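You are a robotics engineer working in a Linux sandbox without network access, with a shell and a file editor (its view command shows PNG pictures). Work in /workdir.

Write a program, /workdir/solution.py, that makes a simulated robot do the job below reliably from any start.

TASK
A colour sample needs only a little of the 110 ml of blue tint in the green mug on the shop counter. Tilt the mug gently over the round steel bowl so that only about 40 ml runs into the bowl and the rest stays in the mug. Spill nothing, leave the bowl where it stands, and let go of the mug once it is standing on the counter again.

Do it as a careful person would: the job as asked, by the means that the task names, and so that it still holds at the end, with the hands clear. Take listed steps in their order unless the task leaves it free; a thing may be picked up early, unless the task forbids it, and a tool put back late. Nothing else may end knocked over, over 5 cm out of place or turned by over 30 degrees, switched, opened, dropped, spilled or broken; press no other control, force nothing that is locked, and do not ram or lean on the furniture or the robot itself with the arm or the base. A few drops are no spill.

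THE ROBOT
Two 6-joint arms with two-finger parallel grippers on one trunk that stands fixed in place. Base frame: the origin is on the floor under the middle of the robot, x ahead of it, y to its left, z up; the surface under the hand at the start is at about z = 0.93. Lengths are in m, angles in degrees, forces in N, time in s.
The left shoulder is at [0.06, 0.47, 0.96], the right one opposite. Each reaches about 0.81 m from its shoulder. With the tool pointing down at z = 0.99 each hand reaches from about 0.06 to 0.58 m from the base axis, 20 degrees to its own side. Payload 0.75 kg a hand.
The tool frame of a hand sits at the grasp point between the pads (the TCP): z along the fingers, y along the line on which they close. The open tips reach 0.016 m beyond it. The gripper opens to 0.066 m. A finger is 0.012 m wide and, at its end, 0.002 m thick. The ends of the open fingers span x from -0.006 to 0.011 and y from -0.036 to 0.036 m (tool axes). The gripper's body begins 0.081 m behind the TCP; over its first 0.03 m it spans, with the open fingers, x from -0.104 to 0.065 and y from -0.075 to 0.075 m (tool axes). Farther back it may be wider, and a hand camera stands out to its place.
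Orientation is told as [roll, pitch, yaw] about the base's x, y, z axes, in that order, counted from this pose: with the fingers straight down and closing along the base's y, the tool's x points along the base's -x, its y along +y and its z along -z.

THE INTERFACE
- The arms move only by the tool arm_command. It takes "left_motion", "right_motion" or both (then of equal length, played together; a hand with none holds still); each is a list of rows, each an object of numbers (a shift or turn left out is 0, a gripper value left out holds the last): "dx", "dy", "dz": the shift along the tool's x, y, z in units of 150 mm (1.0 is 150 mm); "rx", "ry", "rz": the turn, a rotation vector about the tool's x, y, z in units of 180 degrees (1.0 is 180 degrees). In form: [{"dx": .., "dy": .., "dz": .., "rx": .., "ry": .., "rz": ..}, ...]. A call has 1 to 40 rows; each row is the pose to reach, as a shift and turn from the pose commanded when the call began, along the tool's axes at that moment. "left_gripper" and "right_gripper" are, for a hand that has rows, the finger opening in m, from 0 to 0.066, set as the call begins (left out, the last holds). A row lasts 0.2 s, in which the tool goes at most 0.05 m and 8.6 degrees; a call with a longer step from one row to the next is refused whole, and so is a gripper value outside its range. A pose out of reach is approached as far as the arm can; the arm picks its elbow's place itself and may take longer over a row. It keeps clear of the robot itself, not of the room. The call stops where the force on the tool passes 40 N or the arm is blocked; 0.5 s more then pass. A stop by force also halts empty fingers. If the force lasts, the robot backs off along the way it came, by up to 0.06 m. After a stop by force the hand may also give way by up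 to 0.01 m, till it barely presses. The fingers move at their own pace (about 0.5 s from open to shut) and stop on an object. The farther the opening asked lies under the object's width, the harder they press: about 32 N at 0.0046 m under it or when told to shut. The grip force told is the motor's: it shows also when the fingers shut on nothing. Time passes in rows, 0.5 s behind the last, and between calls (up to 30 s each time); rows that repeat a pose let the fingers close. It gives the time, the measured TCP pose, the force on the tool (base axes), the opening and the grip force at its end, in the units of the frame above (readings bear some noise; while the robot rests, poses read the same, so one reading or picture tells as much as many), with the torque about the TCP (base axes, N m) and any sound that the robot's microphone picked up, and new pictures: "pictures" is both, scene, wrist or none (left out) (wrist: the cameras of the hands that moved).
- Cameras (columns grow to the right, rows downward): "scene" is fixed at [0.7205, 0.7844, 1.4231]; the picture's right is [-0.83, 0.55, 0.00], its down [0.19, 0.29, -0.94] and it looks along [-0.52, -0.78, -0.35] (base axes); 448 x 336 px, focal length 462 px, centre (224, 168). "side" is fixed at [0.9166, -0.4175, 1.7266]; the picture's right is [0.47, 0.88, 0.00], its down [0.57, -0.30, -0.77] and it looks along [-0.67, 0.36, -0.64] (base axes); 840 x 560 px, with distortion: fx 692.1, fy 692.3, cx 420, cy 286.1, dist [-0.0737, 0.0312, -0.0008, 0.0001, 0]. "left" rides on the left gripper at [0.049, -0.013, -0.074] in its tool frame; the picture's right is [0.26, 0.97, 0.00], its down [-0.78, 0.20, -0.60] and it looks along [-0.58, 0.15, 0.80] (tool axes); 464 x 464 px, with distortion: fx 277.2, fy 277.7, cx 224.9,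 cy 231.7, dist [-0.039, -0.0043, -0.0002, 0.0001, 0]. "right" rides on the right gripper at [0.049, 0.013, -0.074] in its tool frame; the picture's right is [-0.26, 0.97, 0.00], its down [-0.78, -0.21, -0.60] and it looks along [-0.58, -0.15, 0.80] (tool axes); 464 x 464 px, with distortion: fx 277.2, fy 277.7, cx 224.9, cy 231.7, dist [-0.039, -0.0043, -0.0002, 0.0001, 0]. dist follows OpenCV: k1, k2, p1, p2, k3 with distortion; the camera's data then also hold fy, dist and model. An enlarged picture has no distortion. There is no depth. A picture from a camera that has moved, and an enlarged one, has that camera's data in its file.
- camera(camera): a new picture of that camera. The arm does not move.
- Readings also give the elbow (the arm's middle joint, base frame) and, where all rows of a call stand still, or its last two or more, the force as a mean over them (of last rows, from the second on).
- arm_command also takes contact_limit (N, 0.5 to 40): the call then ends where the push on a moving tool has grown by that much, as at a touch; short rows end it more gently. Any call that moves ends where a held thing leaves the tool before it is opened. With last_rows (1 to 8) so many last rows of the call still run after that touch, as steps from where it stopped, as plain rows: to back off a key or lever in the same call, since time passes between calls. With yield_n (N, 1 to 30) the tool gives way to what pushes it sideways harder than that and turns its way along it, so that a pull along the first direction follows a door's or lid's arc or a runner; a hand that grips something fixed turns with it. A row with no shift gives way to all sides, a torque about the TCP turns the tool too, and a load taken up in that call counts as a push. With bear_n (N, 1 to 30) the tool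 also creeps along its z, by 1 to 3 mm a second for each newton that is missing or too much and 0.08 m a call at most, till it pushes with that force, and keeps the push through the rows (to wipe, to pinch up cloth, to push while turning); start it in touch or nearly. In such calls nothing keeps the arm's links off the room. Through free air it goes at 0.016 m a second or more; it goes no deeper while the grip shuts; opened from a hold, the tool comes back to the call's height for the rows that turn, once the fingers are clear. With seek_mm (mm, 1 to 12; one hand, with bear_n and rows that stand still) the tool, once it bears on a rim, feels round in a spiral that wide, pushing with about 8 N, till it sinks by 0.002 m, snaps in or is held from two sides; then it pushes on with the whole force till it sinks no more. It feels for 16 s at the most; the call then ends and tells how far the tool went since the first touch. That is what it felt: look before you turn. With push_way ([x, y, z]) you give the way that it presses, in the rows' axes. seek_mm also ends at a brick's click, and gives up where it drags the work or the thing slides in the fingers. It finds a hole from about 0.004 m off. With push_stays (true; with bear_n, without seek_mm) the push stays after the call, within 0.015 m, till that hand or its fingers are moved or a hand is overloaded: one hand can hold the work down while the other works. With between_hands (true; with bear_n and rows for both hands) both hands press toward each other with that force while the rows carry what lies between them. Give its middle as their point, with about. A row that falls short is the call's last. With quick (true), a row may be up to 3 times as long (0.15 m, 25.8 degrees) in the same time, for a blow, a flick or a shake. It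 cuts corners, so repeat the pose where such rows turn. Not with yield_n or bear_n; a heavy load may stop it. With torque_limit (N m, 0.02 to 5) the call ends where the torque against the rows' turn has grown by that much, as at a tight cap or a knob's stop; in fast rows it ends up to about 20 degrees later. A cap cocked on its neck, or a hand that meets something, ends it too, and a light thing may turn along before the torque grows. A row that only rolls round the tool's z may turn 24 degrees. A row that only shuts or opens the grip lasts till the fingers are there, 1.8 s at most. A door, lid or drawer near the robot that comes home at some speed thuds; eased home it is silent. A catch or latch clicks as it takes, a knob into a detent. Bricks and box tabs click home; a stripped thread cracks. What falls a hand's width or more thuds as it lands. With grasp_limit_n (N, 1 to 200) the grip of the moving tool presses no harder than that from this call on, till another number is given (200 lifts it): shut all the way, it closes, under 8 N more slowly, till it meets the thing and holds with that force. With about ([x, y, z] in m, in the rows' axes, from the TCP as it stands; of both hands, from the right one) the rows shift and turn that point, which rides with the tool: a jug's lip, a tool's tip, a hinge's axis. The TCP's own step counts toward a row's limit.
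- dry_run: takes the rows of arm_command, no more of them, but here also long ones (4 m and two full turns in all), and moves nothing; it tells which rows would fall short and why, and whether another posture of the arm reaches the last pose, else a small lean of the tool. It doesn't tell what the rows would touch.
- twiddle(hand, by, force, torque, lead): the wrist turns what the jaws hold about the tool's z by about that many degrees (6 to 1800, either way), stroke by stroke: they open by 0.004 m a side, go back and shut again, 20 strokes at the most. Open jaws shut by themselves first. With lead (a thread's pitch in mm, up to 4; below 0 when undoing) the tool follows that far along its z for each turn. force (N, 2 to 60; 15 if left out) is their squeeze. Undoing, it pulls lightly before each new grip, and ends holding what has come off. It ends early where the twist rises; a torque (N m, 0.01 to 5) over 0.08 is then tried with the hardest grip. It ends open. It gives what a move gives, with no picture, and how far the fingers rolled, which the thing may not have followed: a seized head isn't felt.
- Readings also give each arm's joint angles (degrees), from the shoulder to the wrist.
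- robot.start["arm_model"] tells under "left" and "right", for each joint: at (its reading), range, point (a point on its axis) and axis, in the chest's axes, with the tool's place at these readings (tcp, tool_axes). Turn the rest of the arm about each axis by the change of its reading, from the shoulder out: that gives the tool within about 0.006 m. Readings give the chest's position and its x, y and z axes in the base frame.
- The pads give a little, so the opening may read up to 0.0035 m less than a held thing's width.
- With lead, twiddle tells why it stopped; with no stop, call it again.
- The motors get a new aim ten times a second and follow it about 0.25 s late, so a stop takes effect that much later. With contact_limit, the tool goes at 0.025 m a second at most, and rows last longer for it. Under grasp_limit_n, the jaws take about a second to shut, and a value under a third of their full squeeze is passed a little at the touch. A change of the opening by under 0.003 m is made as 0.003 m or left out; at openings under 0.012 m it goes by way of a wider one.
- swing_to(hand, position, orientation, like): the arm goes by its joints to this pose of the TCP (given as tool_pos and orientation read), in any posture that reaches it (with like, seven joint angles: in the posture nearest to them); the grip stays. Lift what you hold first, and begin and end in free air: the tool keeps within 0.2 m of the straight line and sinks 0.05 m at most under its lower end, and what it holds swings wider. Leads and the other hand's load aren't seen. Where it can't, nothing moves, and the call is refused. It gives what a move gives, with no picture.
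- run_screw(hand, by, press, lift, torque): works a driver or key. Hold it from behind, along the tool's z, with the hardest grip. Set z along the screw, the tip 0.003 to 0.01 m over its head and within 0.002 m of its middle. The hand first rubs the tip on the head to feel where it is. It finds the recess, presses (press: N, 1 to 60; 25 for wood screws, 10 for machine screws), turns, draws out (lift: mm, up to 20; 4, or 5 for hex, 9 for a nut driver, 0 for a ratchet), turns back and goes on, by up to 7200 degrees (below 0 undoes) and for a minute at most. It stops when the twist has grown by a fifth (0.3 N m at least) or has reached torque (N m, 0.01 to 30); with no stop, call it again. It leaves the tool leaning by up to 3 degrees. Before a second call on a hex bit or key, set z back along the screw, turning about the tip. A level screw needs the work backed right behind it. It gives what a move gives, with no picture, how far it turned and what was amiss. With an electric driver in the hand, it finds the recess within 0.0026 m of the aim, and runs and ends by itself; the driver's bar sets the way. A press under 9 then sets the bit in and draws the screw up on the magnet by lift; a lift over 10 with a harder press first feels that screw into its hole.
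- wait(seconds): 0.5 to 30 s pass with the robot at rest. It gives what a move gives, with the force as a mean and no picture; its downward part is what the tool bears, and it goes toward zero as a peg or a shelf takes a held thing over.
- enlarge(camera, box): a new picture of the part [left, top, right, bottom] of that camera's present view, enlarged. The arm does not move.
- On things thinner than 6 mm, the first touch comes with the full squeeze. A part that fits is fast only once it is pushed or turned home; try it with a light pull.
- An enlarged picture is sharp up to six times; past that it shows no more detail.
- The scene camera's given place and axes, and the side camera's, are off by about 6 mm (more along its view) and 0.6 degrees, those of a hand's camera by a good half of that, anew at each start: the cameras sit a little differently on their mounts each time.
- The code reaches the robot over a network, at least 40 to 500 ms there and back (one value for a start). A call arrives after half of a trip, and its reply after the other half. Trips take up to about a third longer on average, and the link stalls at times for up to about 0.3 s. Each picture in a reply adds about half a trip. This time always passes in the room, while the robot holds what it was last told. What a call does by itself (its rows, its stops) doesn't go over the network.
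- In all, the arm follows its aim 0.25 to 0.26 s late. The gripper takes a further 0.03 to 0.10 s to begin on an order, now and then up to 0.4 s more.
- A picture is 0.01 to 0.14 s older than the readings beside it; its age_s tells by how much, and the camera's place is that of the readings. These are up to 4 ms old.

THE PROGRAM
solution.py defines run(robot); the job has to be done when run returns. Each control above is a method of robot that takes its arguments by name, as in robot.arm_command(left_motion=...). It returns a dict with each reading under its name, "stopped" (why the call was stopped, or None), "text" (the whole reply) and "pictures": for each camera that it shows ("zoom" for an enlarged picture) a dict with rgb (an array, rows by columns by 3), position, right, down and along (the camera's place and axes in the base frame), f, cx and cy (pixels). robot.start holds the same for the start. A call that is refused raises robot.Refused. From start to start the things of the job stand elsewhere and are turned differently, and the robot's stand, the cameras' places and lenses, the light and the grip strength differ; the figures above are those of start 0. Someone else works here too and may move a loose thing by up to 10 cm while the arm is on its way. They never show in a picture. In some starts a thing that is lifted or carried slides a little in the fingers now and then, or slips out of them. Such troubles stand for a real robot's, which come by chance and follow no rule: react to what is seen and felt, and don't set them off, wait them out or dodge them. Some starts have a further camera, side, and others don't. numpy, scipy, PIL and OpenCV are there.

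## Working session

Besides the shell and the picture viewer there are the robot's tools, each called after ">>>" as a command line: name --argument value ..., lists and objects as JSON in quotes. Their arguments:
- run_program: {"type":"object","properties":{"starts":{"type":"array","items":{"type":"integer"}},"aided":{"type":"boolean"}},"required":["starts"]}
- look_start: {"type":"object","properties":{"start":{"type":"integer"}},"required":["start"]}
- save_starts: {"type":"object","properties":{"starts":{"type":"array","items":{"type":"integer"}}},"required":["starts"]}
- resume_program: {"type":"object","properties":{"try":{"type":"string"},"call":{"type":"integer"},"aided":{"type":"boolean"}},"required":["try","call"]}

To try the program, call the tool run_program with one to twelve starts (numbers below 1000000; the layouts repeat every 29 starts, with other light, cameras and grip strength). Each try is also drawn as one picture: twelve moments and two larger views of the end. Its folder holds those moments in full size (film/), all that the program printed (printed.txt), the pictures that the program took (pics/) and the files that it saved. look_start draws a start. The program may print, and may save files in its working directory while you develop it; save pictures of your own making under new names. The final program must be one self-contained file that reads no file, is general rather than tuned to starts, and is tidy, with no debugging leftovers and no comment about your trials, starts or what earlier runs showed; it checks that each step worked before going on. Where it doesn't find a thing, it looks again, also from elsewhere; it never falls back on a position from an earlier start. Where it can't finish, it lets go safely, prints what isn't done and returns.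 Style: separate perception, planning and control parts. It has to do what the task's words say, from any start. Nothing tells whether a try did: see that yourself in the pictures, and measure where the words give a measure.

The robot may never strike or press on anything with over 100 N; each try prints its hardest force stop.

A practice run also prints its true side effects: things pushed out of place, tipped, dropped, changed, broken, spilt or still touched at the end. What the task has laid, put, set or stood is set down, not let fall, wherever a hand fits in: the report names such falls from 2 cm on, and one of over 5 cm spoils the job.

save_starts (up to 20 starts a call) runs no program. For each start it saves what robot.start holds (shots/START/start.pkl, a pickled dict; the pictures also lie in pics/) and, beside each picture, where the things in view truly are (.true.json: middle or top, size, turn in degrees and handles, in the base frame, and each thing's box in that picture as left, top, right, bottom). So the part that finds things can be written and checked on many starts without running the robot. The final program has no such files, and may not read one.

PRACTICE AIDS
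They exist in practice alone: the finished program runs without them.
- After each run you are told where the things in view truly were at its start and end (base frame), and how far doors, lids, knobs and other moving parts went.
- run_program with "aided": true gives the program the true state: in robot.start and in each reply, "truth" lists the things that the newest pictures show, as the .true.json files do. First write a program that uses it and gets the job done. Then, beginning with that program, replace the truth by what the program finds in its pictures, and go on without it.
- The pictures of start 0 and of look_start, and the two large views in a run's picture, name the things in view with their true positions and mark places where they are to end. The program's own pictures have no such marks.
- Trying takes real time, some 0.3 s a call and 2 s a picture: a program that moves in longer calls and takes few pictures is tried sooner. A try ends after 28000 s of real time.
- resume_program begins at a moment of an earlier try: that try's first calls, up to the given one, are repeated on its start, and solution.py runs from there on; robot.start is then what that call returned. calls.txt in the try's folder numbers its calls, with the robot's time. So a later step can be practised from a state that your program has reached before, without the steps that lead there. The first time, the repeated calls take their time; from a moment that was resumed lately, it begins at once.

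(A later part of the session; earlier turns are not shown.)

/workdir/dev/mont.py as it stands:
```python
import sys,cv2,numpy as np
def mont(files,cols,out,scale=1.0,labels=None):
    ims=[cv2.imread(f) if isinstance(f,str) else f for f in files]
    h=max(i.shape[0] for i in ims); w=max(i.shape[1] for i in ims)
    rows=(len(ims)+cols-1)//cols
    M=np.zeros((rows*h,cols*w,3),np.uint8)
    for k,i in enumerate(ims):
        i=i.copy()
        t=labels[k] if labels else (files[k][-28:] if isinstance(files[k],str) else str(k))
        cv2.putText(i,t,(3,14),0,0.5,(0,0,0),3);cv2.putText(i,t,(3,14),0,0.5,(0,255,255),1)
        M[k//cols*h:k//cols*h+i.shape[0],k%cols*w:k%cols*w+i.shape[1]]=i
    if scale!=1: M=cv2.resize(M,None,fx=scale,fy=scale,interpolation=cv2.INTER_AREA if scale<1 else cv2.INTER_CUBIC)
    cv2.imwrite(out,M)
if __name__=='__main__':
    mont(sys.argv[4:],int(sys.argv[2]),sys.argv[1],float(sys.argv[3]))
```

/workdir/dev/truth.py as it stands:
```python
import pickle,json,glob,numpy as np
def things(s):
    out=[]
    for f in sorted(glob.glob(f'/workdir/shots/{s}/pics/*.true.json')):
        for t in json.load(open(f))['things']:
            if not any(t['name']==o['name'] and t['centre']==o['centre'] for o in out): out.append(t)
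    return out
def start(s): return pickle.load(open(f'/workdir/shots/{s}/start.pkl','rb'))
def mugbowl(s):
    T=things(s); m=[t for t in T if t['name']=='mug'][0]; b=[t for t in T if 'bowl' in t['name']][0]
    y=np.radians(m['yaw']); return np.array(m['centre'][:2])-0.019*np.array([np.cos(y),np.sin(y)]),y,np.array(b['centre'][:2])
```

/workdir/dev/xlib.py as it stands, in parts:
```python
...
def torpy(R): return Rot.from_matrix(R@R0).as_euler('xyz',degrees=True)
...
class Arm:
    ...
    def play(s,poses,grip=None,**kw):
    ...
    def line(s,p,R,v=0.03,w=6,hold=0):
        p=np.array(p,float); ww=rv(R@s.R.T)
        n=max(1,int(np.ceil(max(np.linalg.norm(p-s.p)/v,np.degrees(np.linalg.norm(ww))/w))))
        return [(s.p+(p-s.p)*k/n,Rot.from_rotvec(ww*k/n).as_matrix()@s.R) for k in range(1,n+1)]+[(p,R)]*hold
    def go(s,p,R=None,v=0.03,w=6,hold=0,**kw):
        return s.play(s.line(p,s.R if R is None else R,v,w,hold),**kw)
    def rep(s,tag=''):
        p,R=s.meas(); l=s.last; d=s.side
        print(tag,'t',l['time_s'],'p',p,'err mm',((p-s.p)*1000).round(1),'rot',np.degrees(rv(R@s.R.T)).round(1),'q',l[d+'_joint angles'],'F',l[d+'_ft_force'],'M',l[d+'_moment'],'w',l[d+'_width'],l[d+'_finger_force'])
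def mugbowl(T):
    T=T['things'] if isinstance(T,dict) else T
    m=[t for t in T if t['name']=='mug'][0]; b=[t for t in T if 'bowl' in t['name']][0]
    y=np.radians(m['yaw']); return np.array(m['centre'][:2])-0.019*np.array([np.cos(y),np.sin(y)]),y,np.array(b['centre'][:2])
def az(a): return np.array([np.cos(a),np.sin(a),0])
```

View /workdir/dev/m1.png

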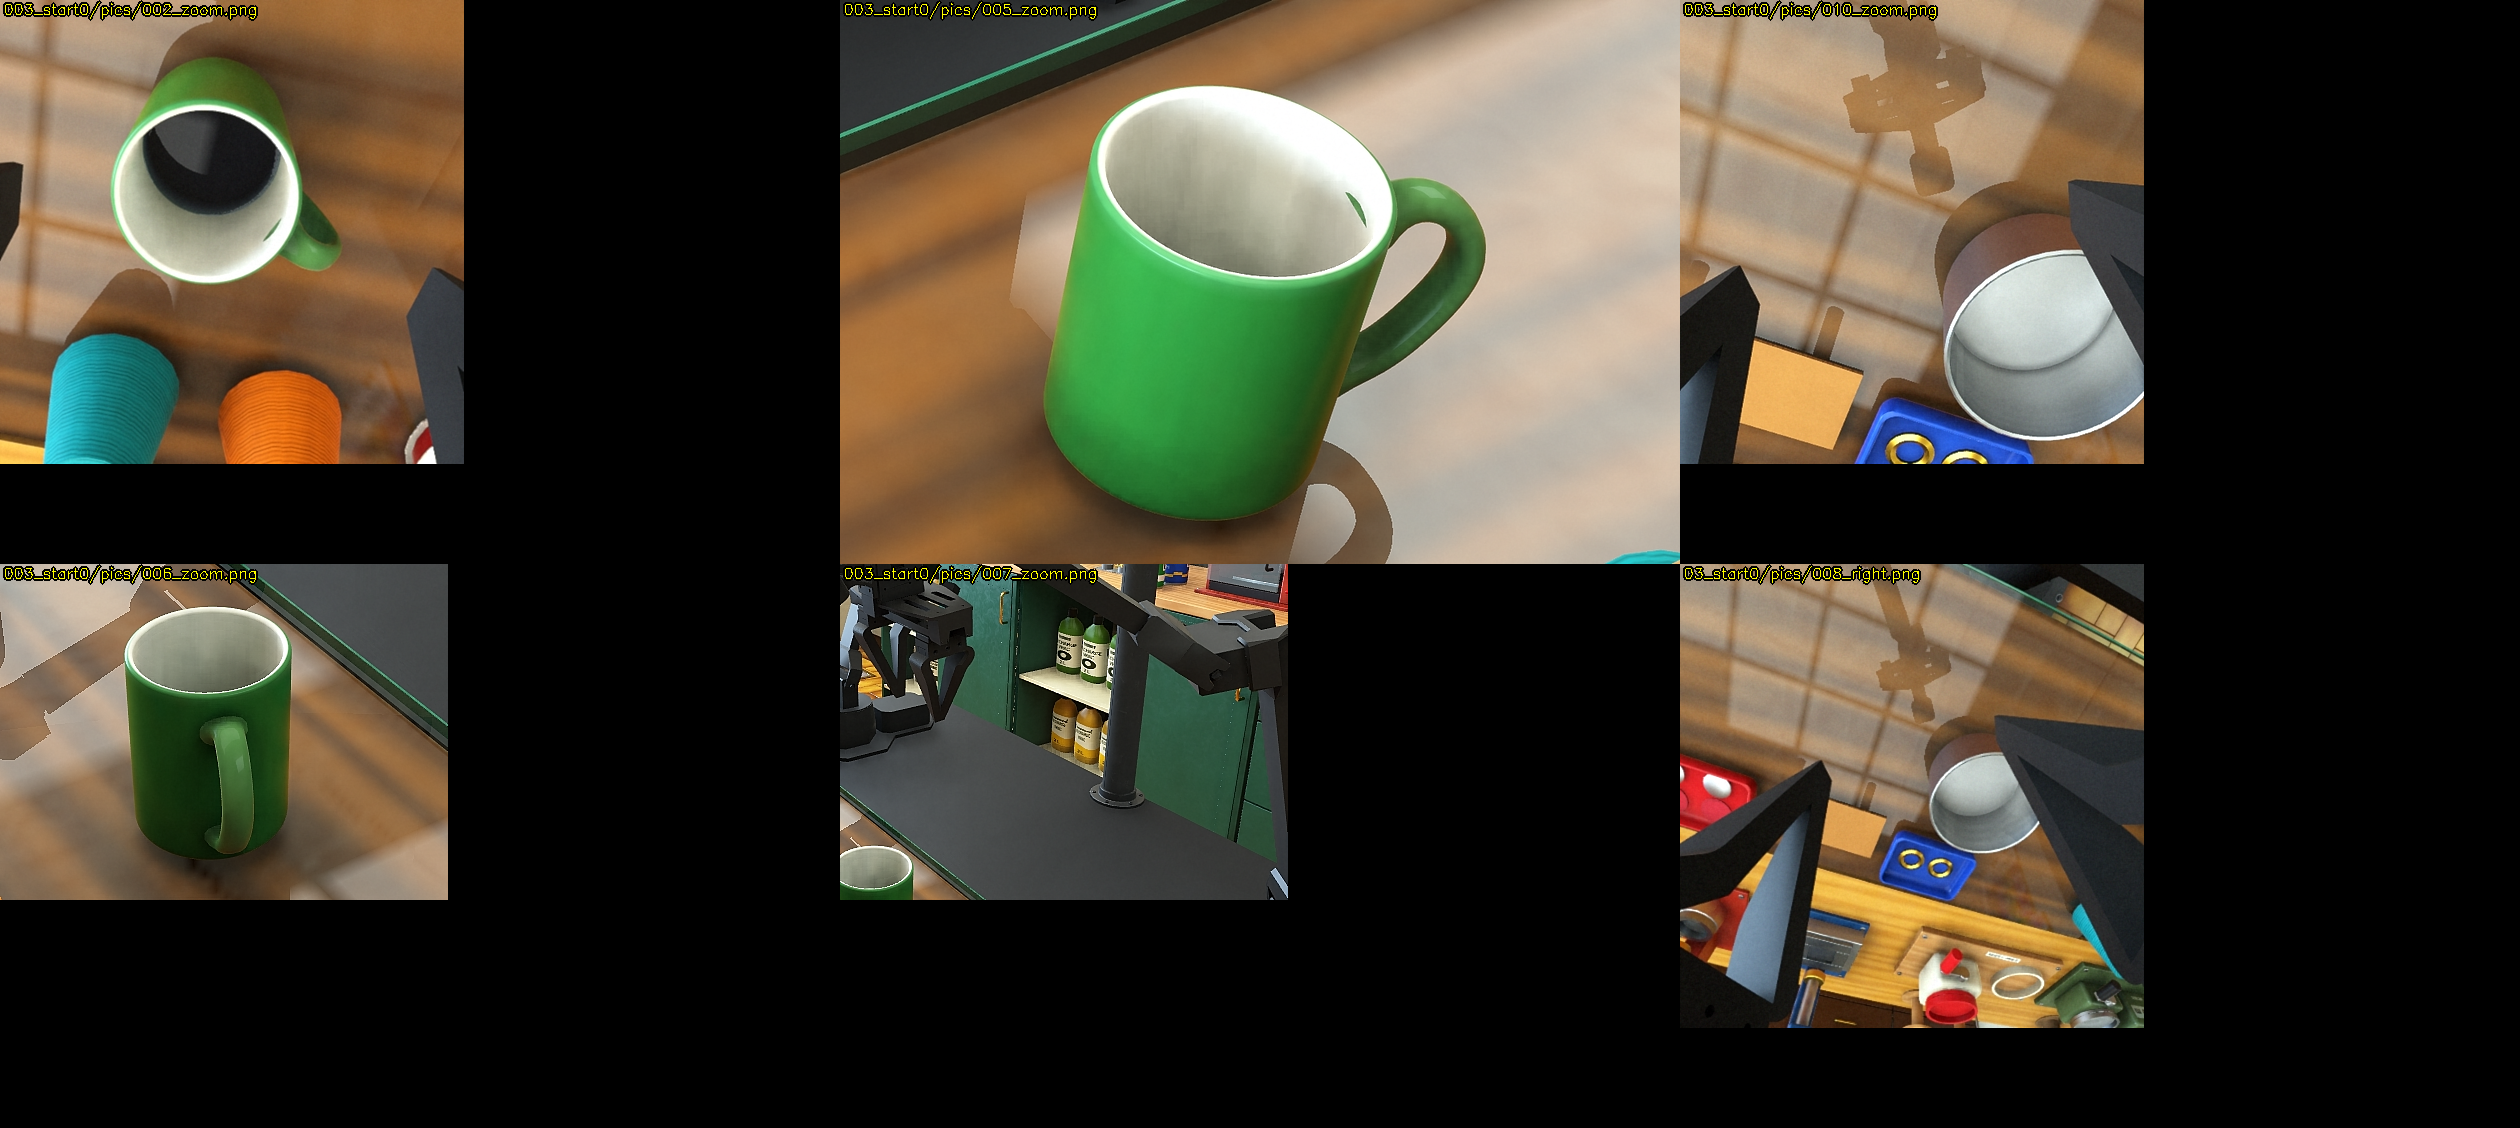

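```bash
cd /workdir; cat >> dev/xlib.py <<'E'
def Rz(d): c,s=np.cos(np.radians(d)),np.sin(np.radians(d)); return np.array([[c,-s,0],[s,c,0],[0,0,1.]])
def Ry(d): c,s=np.cos(np.radians(d)),np.sin(np.radians(d)); return np.array([[c,0,s],[0,1.,0],[-s,0,c]])
def ik(side,p,R,prev=None):
    sg=-1 if side=='left' else 1
    S=np.array([.06,-.47*sg,.96]); W=p-0.1997*R[:,2]-S
    w=np.degrees(np.arctan2(W[1],W[0])); r=np.hypot(W[0],W[1]); D=np.hypot(r,W[2]); L1,L2=.3059,.3
    slack=L1+L2-D; D=min(D,L1+L2-1e-6)
    a=np.degrees(np.arctan2(r,W[2])); b1=np.degrees(np.arccos((L1**2+D*D-L2**2)/(2*L1*D))); b2=np.degrees(np.arccos((L2**2+D*D-L1**2)/(2*L2*D)))
    q2=a-b1-11.25; f=a+b2
    M=(Rz(w)@Ry(f)).T@R
    q6=np.degrees(np.arccos(M[2,2])); r5=np.degrees(np.arctan2(M[1,2],M[0,2])); r7=np.degrees(np.arctan2(M[2,1],-M[2,0]))
    q=np.array([sg*w,q2,f-q2,sg*r5,q6,sg*r7])
    if prev is not None: q[[3,5]]=prev[[3,5]]+(q[[3,5]]-prev[[3,5]]+180)%360-180
    return q,slack
def grip_in_mug(s,alpha,depth):
    t=np.array([0,s,0.]); c,sn=np.cos(np.radians(alpha)),np.sin(np.radians(alpha))
    z=-Z*c+t*sn; x=t*c+Z*sn
    return np.array([0.037,0,-depth]),np.column_stack([x,np.cross(z,x),z])
def mugpose(lip,psi,eta,theta):
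    R=Rz(eta)@Ry(theta)@Rz(-psi); return lip-R@(0.039*az(np.radians(psi))),R
def lipz(theta):
    th=np.radians(theta); return 1.018+min(0.095*np.cos(th),0.062/max(np.tan(th),1e-3))
E
cat > dev/p1.py <<'E'
from xlib import *
from truth import mugbowl as mb
import sys
for st in [0,4,20,5]:
  m,yaw,b=mb(st)
  for alpha in (0,15,25,35):
    best=[]
    for s in (1,-1):
        gp,gR=grip_in_mug(s,alpha,0.015)
        for rel in (90,120,150,180):
            psi=-s*rel
            for eta in range(0,360,10):
                prev=None; qs=[];sl=[]
                for th in (45,55,65,75,82):
                    o,R=mugpose(np.array([*b,lipz(th)]),psi,eta,th)
                    q,k=ik('left',o+R@gp,R@gR,prev); prev=q; qs.append(q); sl.append(k)
                qs=np.array(qs)
                if abs(qs[:,5]).max()<168 and abs(qs[:,3]).max()<168 and qs[:,4].min()>15 and qs[:,4].max()<122: best.append((round(min(sl[1:]),3),round(sl[0],3),s,psi,eta,qs[0].round(),qs[-1].round()))
    best.sort(key=lambda x:-x[0])
    for rel in (90,120,150,180):
        print(st,alpha,[x for x in best if abs(x[3])==rel][0])
E
cd dev; python3 p1.py | sed 's/np.float64//g; s/array//g; s/  */ /g' | head -48
```

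```text
0 0 ((0.009), (-0.03), -1, 90, 140, ([ 56., 53., 11., -12., 72., -165.]), ([ 58., 33., 74., -115., 20., -61.]))
0 0 ((-0.024), (-0.064), -1, 120, 110, ([ 51., 53., 11., 14., 73., 132.]), ([48., 37., 63., 95., 21., 52.]))
0 0 ((-0.032), (-0.073), -1, 150, 110, ([ 53., 52., 11., 13., 73., 104.]), ([50., 36., 63., 91., 20., 26.]))
0 0 ((-0.031), (-0.073), -1, 180, 110, ([55., 52., 11., 11., 73., 76.]), ([52., 34., 65., 91., 18., -4.]))
0 15 ((0.048), (0.015), -1, 90, 140, ([ 57., 42., 37., -21., 44., -156.]), ([ 58., 37., 78., -149., 36., -28.]))
0 15 ((0.022), (-0.007), 1, -120, 80, ([ 52., 54., 11., 35., 67., 166.]), ([ 48., 39., 69., 113., 50., 91.]))
0 15 ((-0.004), (-0.043), 1, -150, 120, ([ 62., 53., 11., -16., 64., -112.]), ([ 62., 35., 70., -132., 21., 13.]))
0 15 ((-0.03), (-0.071), 1, -180, 120, ([ 61., 52., 11., -16., 72., -84.]), ([ 61., 34., 65., -94., 16., 4.]))
0 25 ((0.067), (0.04), -1, 90, 140, ([ 57., 37., 53., -39., 26., -138.]), ([ 58., 41., 77., -157., 48., -21.]))
0 25 ((0.055), (0.027), 1, -120, 90, ([ 55., 39., 46., 36., 35., 163.]), ([ 53., 38., 77., 146., 46., 62.]))
0 25 ((0.017), (-0.019), 1, -150, 110, ([ 63., 54., 11., -19., 56., -116.]), ([ 62., 35., 73., -148., 27., 29.]))
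0 25 ((-0.024), (-0.064), 1, -180, 110, ([ 63., 53., 11., -21., 70., -88.]), ([ 61., 34., 65., -97., 17., 6.]))
0 35 ((0.079), (0.06), -1, 90, 140, ([ 57., 35., 63., -81., 17., -97.]), ([ 57., 47., 73., -162., 59., -18.]))
0 35 ((0.073), (0.051), 1, -120, 90, ([ 56., 35., 59., 58., 19., 141.]), ([ 55., 41., 78., 161., 53., 51.]))
0 35 ((0.04), (0.02), -1, 150, 190, ([ 61., 40., 41., -50., 48., -166.]), ([ 66., 39., 69., -118., 53., -119.]))
0 35 ((-0.014), (-0.05), 1, -180, 100, ([ 65., 54., 11., -26., 66., -91.]), ([ 62., 34., 66., -101., 17., 8.]))
4 0 ((-0.025), (-0.063), 1, -90, 100, ([ 64., 54., 11., 12., 71., 165.]), ([62., 41., 59., 97., 18., 80.]))
4 0 ((-0.058), (-0.097), 1, -120, 130, ([ 68., 54., 11., -14., 71., -132.]), ([ 71., 47., 45., -74., 22., -74.]))
4 0 ((-0.065), (-0.106), 1, -150, 130, ([ 67., 54., 11., -13., 72., -104.]), ([ 70., 46., 45., -69., 21., -50.]))
4 0 ((-0.064), (-0.106), 1, -180, 130, ([ 65., 53., 11., -11., 72., -75.]), ([ 68., 44., 47., -68., 19., -20.]))
4 15 ((0.013), (-0.019), 1, -90, 100, ([ 63., 56., 11., 18., 55., 161.]), ([ 62., 44., 64., 143., 31., 35.]))
4 15 ((-0.012), (-0.041), -1, 120, 160, ([ 67., 55., 11., -36., 66., -166.]), ([ 72., 48., 53., -107., 47., -101.]))
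4 15 ((-0.038), (-0.076), -1, 150, 120, ([ 58., 55., 11., 16., 62., 112.]), ([ 58., 43., 54., 116., 17., 4.]))
4 15 ((-0.054), (-0.091), -1, 180, 150, ([ 63., 53., 11., -10., 69., 117.]), ([ 69., 45., 46., -73., 24., 167.]))
4 25 ((0.032), (0.006), -1, 90, 130, ([ 64., 51., 27., -23., 35., -156.]), ([ 64., 48., 63., -159., 41., -20.]))
4 25 ((0.013), (-0.012), -1, 120, 160, ([ 67., 57., 11., -39., 55., -163.]), ([ 70., 47., 59., -127., 48., -83.]))
4 25 ((-0.028), (-0.062), 1, -150, 110, ([ 71., 56., 11., -27., 58., -107.]), ([ 71., 46., 53., -121., 27., 1.]))
4 25 ((-0.05), (-0.074), -1, 180, 180, ([ 65., 53., 11., -25., 72., 143.]), ([ 74., 61., 16., -69., 52., 160.]))
4 35 ((0.043), (0.025), 1, -90, 100, ([ 63., 45., 44., 58., 20., 121.]), ([ 63., 54., 58., 160., 52., 20.]))
4 35 ((0.038), (0.016), -1, 120, 150, ([ 64., 46., 38., -41., 25., -160.]), ([ 65., 48., 64., -159., 47., -54.]))
4 35 ((-0.008), (-0.038), 1, -150, 100, ([ 72., 57., 11., -30., 49., -108.]), ([ 71., 46., 57., -135., 31., 16.]))
4 35 ((-0.035), (-0.051), 1, -180, 40, ([ 61., 54., 11., 29., 68., -153.]), ([ 53., 63., 11., 71., 56., -161.]))
20 0 ((-0.085), (-0.121), 1, -90, 100, ([ 60., 56., 11., 15., 70., 161.]), ([ 58., 66., 11., 48., 30., 132.]))
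20 0 ((-0.105), (-0.145), 1, -120, 120, ([ 63., 56., 11., -2., 68., -147.]), ([ 63., 65., 11., -9., 22., -141.]))
20 0 ((-0.114), (-0.155), 1, -150, 110, ([ 61., 55., 11., 7., 69., -129.]), ([ 59., 64., 11., 26., 25., -145.]))
20 0 ((-0.12), (-0.162), 1, -180, 120, ([ 60., 55., 11., -0., 68., -90.]), ([ 60., 63., 11., -1., 23., -89.]))
20 15 ((-0.048), (-0.079), 1, -90, 100, ([ 59., 58., 11., 22., 54., 156.]), ([58., 71., 11., 90., 22., 92.]))
20 15 ((-0.08), (-0.105), 1, -120, 70, ([ 56., 58., 11., 41., 68., 159.]), ([ 52., 69., 11., 89., 51., 128.]))
20 15 ((-0.101), (-0.139), 1, -150, 120, ([ 66., 57., 11., -20., 62., -108.]), ([ 66., 66., 11., -58., 23., -65.]))
20 15 ((-0.112), (-0.149), 1, -180, 90, ([ 61., 55., 11., 6., 67., -113.]), ([ 57., 63., 11., 39., 29., -130.]))
20 25 ((-0.031), (-0.055), 1, -90, 100, ([ 59., 61., 11., 30., 43., 150.]), ([ 58., 74., 11., 123., 25., 61.]))
20 25 ((-0.044), (-0.069), 1, -120, 80, ([ 58., 59., 11., 35., 50., 167.]), ([ 56., 72., 11., 105., 32., 112.]))
20 25 ((-0.082), (-0.116), 1, -150, 110, ([ 67., 58., 11., -23., 54., -110.]), ([ 66., 68., 11., -72., 19., -51.]))
20 25 ((-0.1), (-0.133), 1, -180, 80, ([ 62., 55., 11., 4., 63., -117.]), ([ 57., 64., 11., 39., 28., -131.]))
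20 35 ((-0.021), (-0.038), 1, -90, 100, ([ 59., 63., 11., 41., 33., 140.]), ([ 59., 77., 11., 143., 33., 42.]))
20 35 ((-0.026), (-0.045), 1, -120, 80, ([ 59., 61., 11., 40., 39., 163.]), ([ 58., 74., 11., 129., 30., 89.]))
20 35 ((-0.062), (-0.091), -1, 150, 140, ([ 54., 59., 11., 25., 46., 113.]), ([55., 69., 11., 93., 15., 29.]))
20 35 ((-0.084), (-0.108), 1, -180, 60, ([ 61., 56., 11., 13., 60., -135.]), ([ 55., 64., 11., 57., 37., -149.]))
```

```bash
cd /workdir; cat >> dev/xlib.py <<'E'
def project(pic,P):
    d=np.asarray(P)-pic['position']; z=d@pic['along']
    return np.stack([pic['cx']+pic['f']*(d@pic['right'])/z,pic['cy']+pic['f']*(d@pic['down'])/z],-1)
def zoom_on(robot,cam,P,rad,pic=None):
    pic=pic or robot.start['pictures'][cam]; u=project(pic,P); h=pic['f']*rad/((P-pic['position'])@pic['along'])
    H,W=pic['rgb'].shape[:2]
    return robot.enlarge(camera=cam,box=[int(max(0,u[0]-h)),int(max(0,u[1]-h)),int(min(W,u[0]+h)),int(min(H,u[1]+h))])
def wrap(a): return (a+180)%360-180
def mini_plan(side,m,hy,b,alpha,depth,sides=(1,-1),rels=(150,165,180)):
    out=[]
    for s in sides:
        gp,gR=grip_in_mug(s,alpha,depth)
        for phi in range(0,360,10):
            h=wrap(hy-phi)
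            if abs(h)<45: continue
            o=np.array([*m,1.025]); R=Rz(phi)
            q0,k0=ik(side,o+R@gp+Z*0.06,R@gR)
            if k0<0.015 or abs(q0[5])>165 or q0[4]>120: continue
            for rel in rels:
                psi=-s*rel
                if abs(wrap(h-psi))<70: continue
                for eta in range(120,241,10):
                    prev=q0; qs=[];sl=[]
                    for f in (.33,.66,1):
                        R=Rz(phi+f*wrap(eta-psi-phi))@Rz(psi)@Ry(45*f)@Rz(-psi)
                        o1,_=mugpose(np.array([*b,lipz(45)]),psi,eta,45); oo=(o+Z*0.06)*(1-f)+o1*f
                        q,k=ik(side,oo+R@gp,R@gR,prev); prev=q; qs.append(q); sl.append(k)
                    for th in (55,65,75,82):
                        oo,R=mugpose(np.array([*b,lipz(th)]),psi,eta,th)
                        q,k=ik(side,oo+R@gp,R@gR,prev); prev=q; qs.append(q); sl.append(k)
                    qs=np.array(qs)
                    sc=min(min(sl)*500,168-abs(qs[:,5]).max(),168-abs(q0[5]),168-abs(qs[:,3]).max(),qs[:,4].min()-15,124-qs[:,4].max(),124-q0[4])
                    out.append((round(sc,1),s,phi,psi,eta,h,q0.round(),qs[2].round(),qs[-1].round()))
    out.sort(key=lambda x:-x[0]); return out
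E
cat > dev/e2.py <<'E'
def run(robot):
    m,yaw,b=mugbowl(robot.start['truth'])
    L=Arm(robot,'left'); Rr=Arm(robot,'right')
    alpha,depth=25,0.015
    pl=mini_plan('left',m,np.degrees(yaw),b,alpha,depth,rels=(165,))[0]; print(pl)
    _,s,phi,psi,eta=pl[:5]
    gp,gR=grip_in_mug(s,alpha,depth); o=np.array([*m,1.025]); R=Rz(phi)
    P=o+R@gp; G=R@gR
    def tr(r): print([(t['centre'],t['yaw'],t['tilt']) for t in r['truth'] if t['name']=='mug'])
    # turn the long way round if the joint needs it
    q0,_=ik('left',P+Z*0.1,G); print(q0)
    robot.swing_to(hand='left',position=list(P+Z*0.1),orientation=list(torpy(G)),like=[*q0[:2],0,*q0[2:]])
    L.p,L.R=P+Z*0.1,G
    r=L.go(P+Z*0.06,G,grip=0.04,hold=2,pictures='wrist'); L.rep('hover'); tr(r)
    r=L.go(P,G,v=0.01,hold=2,pictures='wrist'); L.rep('down'); tr(r)
    zoom_on(robot,'side',o,0.13)
    r=L.go(P,G,grip=0.0,hold=5,pictures='wrist'); L.rep('shut'); tr(r)
    zoom_on(robot,'side',o,0.13)
    r=L.go(P+Z*0.04,G,v=0.005,hold=3,pictures='wrist'); L.rep('lift'); tr(r)
    zoom_on(robot,'side',o,0.13)
    o1,_=mugpose(np.array([*b,lipz(40)+0.01]),psi,eta,40)
    poses=[(P+Z*(0.04+0.005*k),G) for k in range(1,9)]
    for f in np.linspace(0,1,41)[1:]:
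        f=0.5-0.5*np.cos(np.pi*f)
        R=Rz(phi+f*wrap(eta-psi-phi))@Rz(psi)@Ry(40*f)@Rz(-psi); oo=(o+Z*0.08)*(1-f)+o1*f
        poses.append((oo+R@gp,R@gR))
    r=L.play(poses,pictures='wrist'); L.rep('over'); tr(r)
    B=np.array([*b,1.03])
    zoom_on(robot,'side',B,0.16)
    th0=40
    for th in (50,56,60,64,68,72,50):
        poses=[]
        for t in np.linspace(th0,th,int(abs(th-th0)/(0.5 if th>th0 else 2))+1)[1:]:
            oo,R=mugpose(np.array([*b,lipz(t)+0.01]),psi,eta,t); poses.append((oo+R@gp,R@gR))
        th0=th
        L.play(poses); 
        r=zoom_on(robot,'side',B,0.13); 
        r=L.play([poses[-1]]*8,pictures='wrist'); L.rep(f'th {th}'); tr(r)
    zoom_on(robot,'side',B,0.13)
    poses=[]
    for f in np.linspace(1,0,41):
        f=0.5-0.5*np.cos(np.pi*f)
        R=Rz(phi+f*wrap(eta-psi-phi))@Rz(psi)@Ry(40*f)@Rz(-psi); oo=(o+Z*0.08)*(1-f)+o1*f
        poses.append((oo+R@gp,R@gR))
    L.play(L.line(*poses[0],w=2)+poses,pictures='wrist')
    r=L.go(P,G,v=0.005,hold=2,pictures='wrist'); L.rep('set'); tr(r)
    r=L.go(P,G,grip=0.04,hold=4,pictures='wrist'); L.rep('open'); tr(r)
    r=L.go(P+Z*0.1,G,v=0.01,hold=2,pictures='wrist'); L.rep('up'); tr(r)
    zoom_on(robot,'side',B,0.1)
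E
cat dev/xlib.py dev/e2.py > solution.py; cd dev; python3 -c "
from xlib import *
from truth import mugbowl as mb
for st in (6,14,10,24):
    m,y,b=mb(st)
    print(st,mini_plan('left',m,np.degrees(y),b,25,0.015,rels=(165,))[:1])
"
```

```text
6 [(np.float64(11.2), 1, 0, -165, 120, np.float64(-62.0), array([ 40.,  15.,  72., -20., 109., -54.]), array([ 70.,  35.,  42., -37.,  60., -79.]), array([  71.,   21.,   92., -118.,   41.,   18.]))]
14 [(np.float64(24.3), 1, 270, -165, 130, np.float64(-95.0), array([  33.,  -18.,  110.,  -15.,   67., -144.]), array([ 70.,  24.,  61., -46.,  61., -64.]), array([  73.,   15.,  101., -111.,   52.,   16.]))]
10 [(np.float64(16.8), -1, 0, 165, 120, np.float64(-64.0), array([ 24.,  -3.,  95.,  23.,  78., 111.]), array([53., 31., 50., 37., 56., 79.]), array([ 52.,  19.,  96., 122.,  39., -22.]))]
24 [(np.float64(12.1), 1, 330, -165, 120, np.float64(122.0), array([ 39.,  27.,  53., -25., 103., -86.]), array([ 62.,  32.,  48., -32.,  53., -85.]), array([  62.,   19.,   95., -128.,   34.,   27.]))]
```

>>> run_program --starts '[6,10]' --aided true

```text
start 6: the program crashed; ended at 29 s after 14 calls; force stops 1, the hardest at 40 N; side effects: mug tipped; mug is still touched; picture: runs/004_start6/film.png
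truly, at the start (base frame, m): mug middle [0.367, 0.26, 0.977], turned -62.0 degrees; cleaner bowl middle [0.359, -0.036, 0.965], turned 85.0 degrees; coat button middle [0.56, -0.54, 0.937], turned 0.0 degrees; button blank middle [0.563, -0.41, 0.937], turned 0.0 degrees; coat button middle [0.56, -0.58, 0.937], turned 0.0 degrees; button blank middle [0.563, -0.35, 0.937], turned 0.0 degrees; coat button middle [0.56, -0.62, 0.937], turned 0.0 degrees; blank dish middle [0.585, -0.375, 0.941], turned 90.0 degrees; wool cone middle [0.575, 0.243, 0.99], turned 0.0 degrees; button dish middle [0.585, -0.6, 0.941], turned 90.0 degrees; leather disc middle [0.606, -0.41, 0.935], turned 0.0 degrees; coat button middle [0.61, -0.54, 0.937], turned 0.0 degrees; coat button middle [0.56, -0.66, 0.937], turned 0.0 degrees; coat button middle [0.61, -0.58, 0.937], turned 0.0 degrees; leather disc middle [0.606, -0.35, 0.935], turned 0.0 degrees; wool cone middle [0.575, 0.358, 0.99], turned 0.0 degrees
truly, at the end (base frame, m): mug middle [0.382, -0.107, 1.037], turned -132.0 degrees; cleaner bowl middle [0.354, -0.029, 0.965], turned 85.0 degrees; brass eyelet middle [0.585, -0.074, 0.936], turned 0.0 degrees; leather luggage tag middle [0.57, -0.195, 0.931], turned 90.0 degrees; eyelet dish middle [0.585, -0.05, 0.941], turned 90.0 degrees; brass eyelet middle [0.585, -0.028, 0.936], turned 0.0 degrees; button blank middle [0.563, -0.35, 0.937], turned 0.0 degrees; coat button middle [0.56, -0.54, 0.937], turned 0.0 degrees; button blank middle [0.563, -0.41, 0.937], turned 0.0 degrees; coat button middle [0.56, -0.58, 0.937], turned 0.0 degrees; leather disc middle [0.606, -0.35, 0.935], turned 0.0 degrees; blank dish middle [0.585, -0.375, 0.941], turned 90.0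 degrees; coat button middle [0.56, -0.62, 0.937], turned 0.0 degrees; button dish middle [0.585, -0.6, 0.941], turned 90.0 degrees; leather disc middle [0.606, -0.41, 0.935], turned 0.0 degrees; coat button middle [0.61, -0.54, 0.937], turned 0.0 degrees
truly, parts that move: ribbon meter crank turns from 0 (shut) to 360 (open) degrees: -0 at the start, -0 to -0 on the way, -0 at the end
(np.float64(11.2), 1, 0, -165, 120, np.float64(-62.0), array([ 40.,  15.,  72., -20., 109., -54.]), array([ 70.,  35.,  42., -37.,  60., -79.]), array([  71.,   21.,   92., -118.,   41.,   18.]))
[ 39.6425  16.2235  62.3199 -21.3    116.3768 -57.3943]
hover t 4.2 p [0.3963 0.2751 1.0609] err mm [ 1.2 -1.7 -9.1] rot [ 0.9  1.3 -0.1] q [39.7, 16.5, 0.0, 71.7, -20.0, 108.8, -54.4] F [10.7, -9.2, 6.9] M [0.31, 0.25, 0.12] w 0.04 0.0
[([0.367, 0.26, 0.977], -62.0, 0)]
down t 7.0 p [0.3957 0.2766 1.0057] err mm [ 0.6 -0.2 -4.3] rot [ 0.5  0.8 -0.3] q [39.6, 16.4, 0.0, 82.2, -19.2, 98.4, -50.9] F [7.5, -7.1, 8.6] M [0.08, 0.48, 0.1] w 0.0398 0.1
[([0.367, 0.26, 0.978], -62.0, 0)]
shut t 9.9 p [0.3955 0.2766 1.0057] err mm [ 0.4 -0.2 -4.3] rot [ 0.6  0.6 -0. ] q [39.6, 16.4, 0.0, 82.3, -19.3, 98.3, -50.4] F [4.2, -4.2, 7.3] M [-0.11, 0.09, 0.01] w 0.0083 23.9
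[([0.371, 0.257, 0.979], -59.0, 4)]
lift t 13.8 p [0.3947 0.2756 1.0365] err mm [ -0.4  -1.2 -13.5] rot [0.9 1.4 0.2] q [39.6, 16.4, 0.0, 76.5, -19.4, 104.6, -52.5] F [-8.6, 6.9, -11.8] M [-0.4, -0.35, -0.1] w 0.0064 23.6
[([0.371, 0.261, 1.004], -62.0, 9)]
over t 25.8 p [ 0.3836 -0.0969  1.1173] err mm [ -0.6   1.8 -20. ] rot [1.9 1.4 0.7] q [69.2, 49.1, 0.0, 13.9, -31.4, 78.3, -91.0] F [-2.7, 8.8, -3.7] M [0.03, -0.01, 0.08] w 0.0051 24.8
[([0.382, -0.101, 1.072], -132.0, 45)]
STOPPED stopped in row 5 (left hand): the force on the tool passed its limit at 40 N (the readings are from after the stop); the commanded pose is now the measured one
Traceback (most recent call last):
  File "solution.py", line 136, in run
    r=L.play([poses[-1]]*8,pictures='wrist'); L.rep(f'th {th}'); tr(r)
  File "solution.py", line 26, in play
    s.last=s.r.arm_command(**a,**k); s.p,s.R=ch[-1]
           ~~~~~~~~~~~~~~~^^^^^^^^^
Refused: row 1 steps farther than a row can; nothing moved

start 10: the program ran to its end; ended at 88 s after 39 calls; force stops 0; side effects: bath beaker was pushed out of place; picture: runs/004_start10/film.png
truly, at the start (base frame, m): mug middle [0.345, 0.227, 0.977], turned -64.0 degrees; cleaner bowl middle [0.323, -0.046, 0.965], turned 42.0 degrees; wool cone middle [0.471, 0.215, 0.99], turned 0.0 degrees; wool cone middle [0.471, 0.1, 0.99], turned 0.0 degrees; button blank middle [0.563, -0.46, 0.937], turned 0.0 degrees; button blank middle [0.563, -0.4, 0.937], turned 0.0 degrees; ribbon reel middle [0.471, 0.36, 0.944], turned 0.0 degrees; coat button middle [0.56, -0.59, 0.937], turned 0.0 degrees; blank dish middle [0.585, -0.425, 0.941], turned 90.0 degrees; coat button middle [0.56, -0.63, 0.937], turned 0.0 degrees; leather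 disc middle [0.606, -0.46, 0.935], turned 0.0 degrees; leather disc middle [0.606, -0.4, 0.935], turned 0.0 degrees; coat button middle [0.56, -0.67, 0.937], turned 0.0 degrees; coat button middle [0.61, -0.59, 0.937], turned 0.0 degrees; button dish middle [0.585, -0.65, 0.941], turned 90.0 degrees; ribbon reel middle [0.471, 0.475, 0.944], turned 0.0 degrees
truly, at the end (base frame, m): mug middle [0.35, 0.22, 0.977], turned -59.0 degrees; cleaner bowl middle [0.264, 0.044, 0.965], turned 74.0 degrees; wool cone middle [0.471, 0.215, 0.99], turned 0.0 degrees; wool cone middle [0.471, 0.1, 0.99], turned 0.0 degrees; ribbon reel middle [0.471, 0.36, 0.944], turned 0.0 degrees; ribbon reel middle [0.471, 0.475, 0.944], turned 0.0 degrees; button blank middle [0.563, -0.46, 0.937], turned 0.0 degrees; button blank middle [0.563, -0.4, 0.937], turned 0.0 degrees; coat button middle [0.56, -0.59, 0.937], turned 0.0 degrees; blank dish middle [0.585, -0.425, 0.941], turned 90.0 degrees; coat button middle [0.56, -0.63, 0.937], turned 0.0 degrees; leather disc middle [0.606, -0.46, 0.935], turned 0.0 degrees; leather disc middle [0.606, -0.4, 0.935], turned 0.0 degrees; coat button middle [0.56, -0.67, 0.937], turned 0.0 degrees; coat button middle [0.61, -0.59, 0.937], turned 0.0 degrees; button dish middle [0.585, -0.65, 0.941], turned 90.0 degrees
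truly, parts that move: ribbon meter crank turns from 0 (shut) to 360 (open) degrees: -0 at the start, -0 to -0 on the way, -0 at the end
 -68.0, 3)]
over t 24.3 p [ 0.368  -0.0997  1.1194] err mm [  3.3  -0.6 -17.9] rot [2.  0.7 0.2] q [53.1, 39.9, 0.0, 31.1, 30.5, 69.6, 89.1] F [-19.1, 24.3, -16.8] M [-0.22, -0.17, 0.13] w 0.0057 33.2
[([0.348, -0.115, 1.08], -123.0, 42)]
th 50 t 32.4 p [ 0.3649 -0.099   1.0839] err mm [  3.8  -6.2 -43.7] rot [ 3.9  2.1 -0.4] q [52.9, 30.9, 0.0, 57.4, 40.9, 49.6, 71.8] F [11.9, -16.2, -3.6] M [0.13, -0.06, 0.0] w 0.0057 33.2
[([0.348, -0.119, 1.045], -127.0, 49)]
th 56 t 38.5 p [ 0.3621 -0.0941  1.0814] err mm [  3.7  -5.9 -42. ] rot [ 3.5  2.1 -0.4] q [52.7, 27.0, 0.0, 67.6, 51.1, 41.1, 58.8] F [11.0, -14.2, -4.5] M [0.11, 0.05, -0.01] w 0.0057 32.6
[([0.347, -0.118, 1.044], -130.0, 55)]
th 60 t 43.9 p [ 0.3599 -0.0914  1.0799] err mm [  3.4  -6.6 -41.1] rot [ 3.5  1.9 -0.3] q [52.6, 25.1, 0.0, 73.2, 59.5, 36.6, 48.6] F [12.8, -15.7, -4.2] M [0.05, 0.11, -0.03] w 0.0057 33.4
[([0.347, -0.117, 1.043], -133.0, 59)]
th 64 t 49.1 p [ 0.358  -0.087   1.0797] err mm [  3.6  -5.7 -39.1] rot [ 3.4  1.9 -0.1] q [52.5, 23.4, 0.0, 78.2, 69.6, 33.4, 36.9] F [12.5, -15.4, -3.2] M [0.16, 0.11, -0.25] w 0.0057 32.7
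[([0.347, -0.115, 1.044], -135.0, 63)]
th 68 t 54.4 p [ 0.3555 -0.0835  1.0792] err mm [  3.3  -6.  -37.5] rot [ 2.9  1.9 -0.1] q [52.3, 22.3, 0.0, 82.8, 82.3, 31.8, 22.8] F [11.1, -15.0, -3.8] M [0.13, 0.07, -0.22] w 0.0057 32.8
[([0.346, -0.113, 1.045], -138.0, 68)]
th 72 t 59.7 p [ 0.3538 -0.0791  1.0786] err mm [  3.8  -5.5 -36. ] rot [ 3.2  1.8 -0.2] q [52.1, 21.5, 0.0, 86.4, 93.1, 32.0, 10.3] F [11.2, -15.2, -5.1] M [0.12, -0.03, 0.1] w 0.0057 32.5
[([0.345, -0.111, 1.046], -141.0, 71)]
th 50 t 65.6 p [ 0.3616 -0.0925  1.1107] err mm [  0.5   0.3 -16.9] rot [ 1.9  0.5 -0.4] q [52.8, 28.1, 0.0, 58.2, 41.2, 49.4, 71.2] F [-13.1, 17.0, -9.6] M [-0.19, -0.09, 0.16] w 0.0057 33.3
[([0.345, -0.114, 1.072], -128.0, 51)]
set t 81.7 p [0.3774 0.2421 1.0143] err mm [ 3.7 -2.   4.3] rot [-0.4 -0.4  0.4] q [24.2, -1.1, 0.0, 103.9, 24.8, 67.7, 106.8] F [12.4, -4.3, 17.1] M [0.44, 0.33, -0.19] w 0.0052 32.5
[([0.348, 0.22, 0.983], -67.0, 8)]
open t 83.8 p [0.375  0.2431 1.0107] err mm [ 1.3 -1.   0.7] rot [-0.1  0.1  0.1] q [24.3, -1.1, 0.0, 104.5, 24.8, 67.7, 106.6] F [1.1, -0.9, 6.4] M [0.2, 0.12, -0.02] w 0.04 0.1
[([0.349, 0.219, 0.978], -60.0, 0)]
up t 87.3 p [0.3752 0.2436 1.095 ] err mm [  1.5  -0.5 -15. ] rot [ 0.9  1.9 -0.2] q [24.2, -1.2, 0.0, 88.1, 22.8, 84.8, 114.0] F [-0.4, 1.0, -6.9] M [-0.23, -0.24, 0.11] w 0.0403 0.0
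[([0.35, 0.22, 0.977], -59.0, 0)]
```

```bash
cd /workdir; P=runs/004_start10/pics; head -12 runs/004_start10/printed.txt | cut -c1-220; python3 dev/mont.py dev/m1.png 5 0.8 $(ls $P/*_left.png | tail -n +2); python3 dev/mont.py dev/m2.png 4 0.55 $(ls $P/*_zoom.png)
```

```text
(np.float64(16.8), -1, 0, 165, 120, np.float64(-64.0), array([ 24.,  -3.,  95.,  23.,  78., 111.]), array([53., 31., 50., 37., 56., 79.]), array([ 52.,  19.,  96., 122.,  39., -22.]))
[ 24.2845  -2.7005  87.2513  22.7485  85.0114 114.3776]
hover t 3.5 p [0.3751 0.2443 1.0597] err mm [  1.4   0.2 -10.3] rot [ 0.9  1.4 -0.3] q [24.3, -1.5, 0.0, 95.3, 23.0, 78.2, 111.0] F [10.5, -4.7, 4.6] M [0.2, 0.24, -0.13] w 0.04 0.1
[([0.345, 0.227, 0.977], -64.0, 0)]
down t 6.1 p [0.373  0.2451 1.0097] err mm [-0.7  1.  -0.3] rot [ 0.3  0.1 -0.2] q [24.3, -1.4, 0.0, 104.9, 24.4, 67.8, 106.4] F [1.1, -0.5, 5.9] M [0.21, 0.28, -0.12] w 0.04 0.0
[([0.345, 0.227, 0.977], -64.0, 0)]
shut t 8.9 p [0.3733 0.2453 1.0095] err mm [-0.4  1.2 -0.5] rot [ 0.2 -0.  -0.3] q [24.2, -1.4, 0.0, 105.0, 24.5, 67.7, 106.1] F [1.4, 0.4, 7.7] M [0.46, 0.11, -0.13] w 0.007 32.9
[([0.344, 0.23, 0.979], -70.0, 2)]
lift t 12.6 p [0.3731 0.2459 1.036 ] err mm [ -0.6   1.8 -14. ] rot [ 1.2  1.6 -0.1] q [24.3, -1.4, 0.0, 99.5, 23.2, 74.3, 109.6] F [-3.7, 2.3, -10.5] M [-0.2, -0.38, 0.1] w 0.0062 32.4
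[([0.345, 0.229, 1.004], -68.0, 3)]
over t 24.3 p [ 0.368  -0.0997  1.1194] err mm [  3.3  -0.6 -17.9] rot [2.  0.7 0.2] q [53.1, 39.9, 0.0, 31.1, 30.5, 69.6, 89.1] F [-19.1, 24.3, -16.8] M [-0.22, -0.17, 0.13] w 0.0057 33.2
[([0.348, -0.115, 1.08], -123.0, 42)]
```

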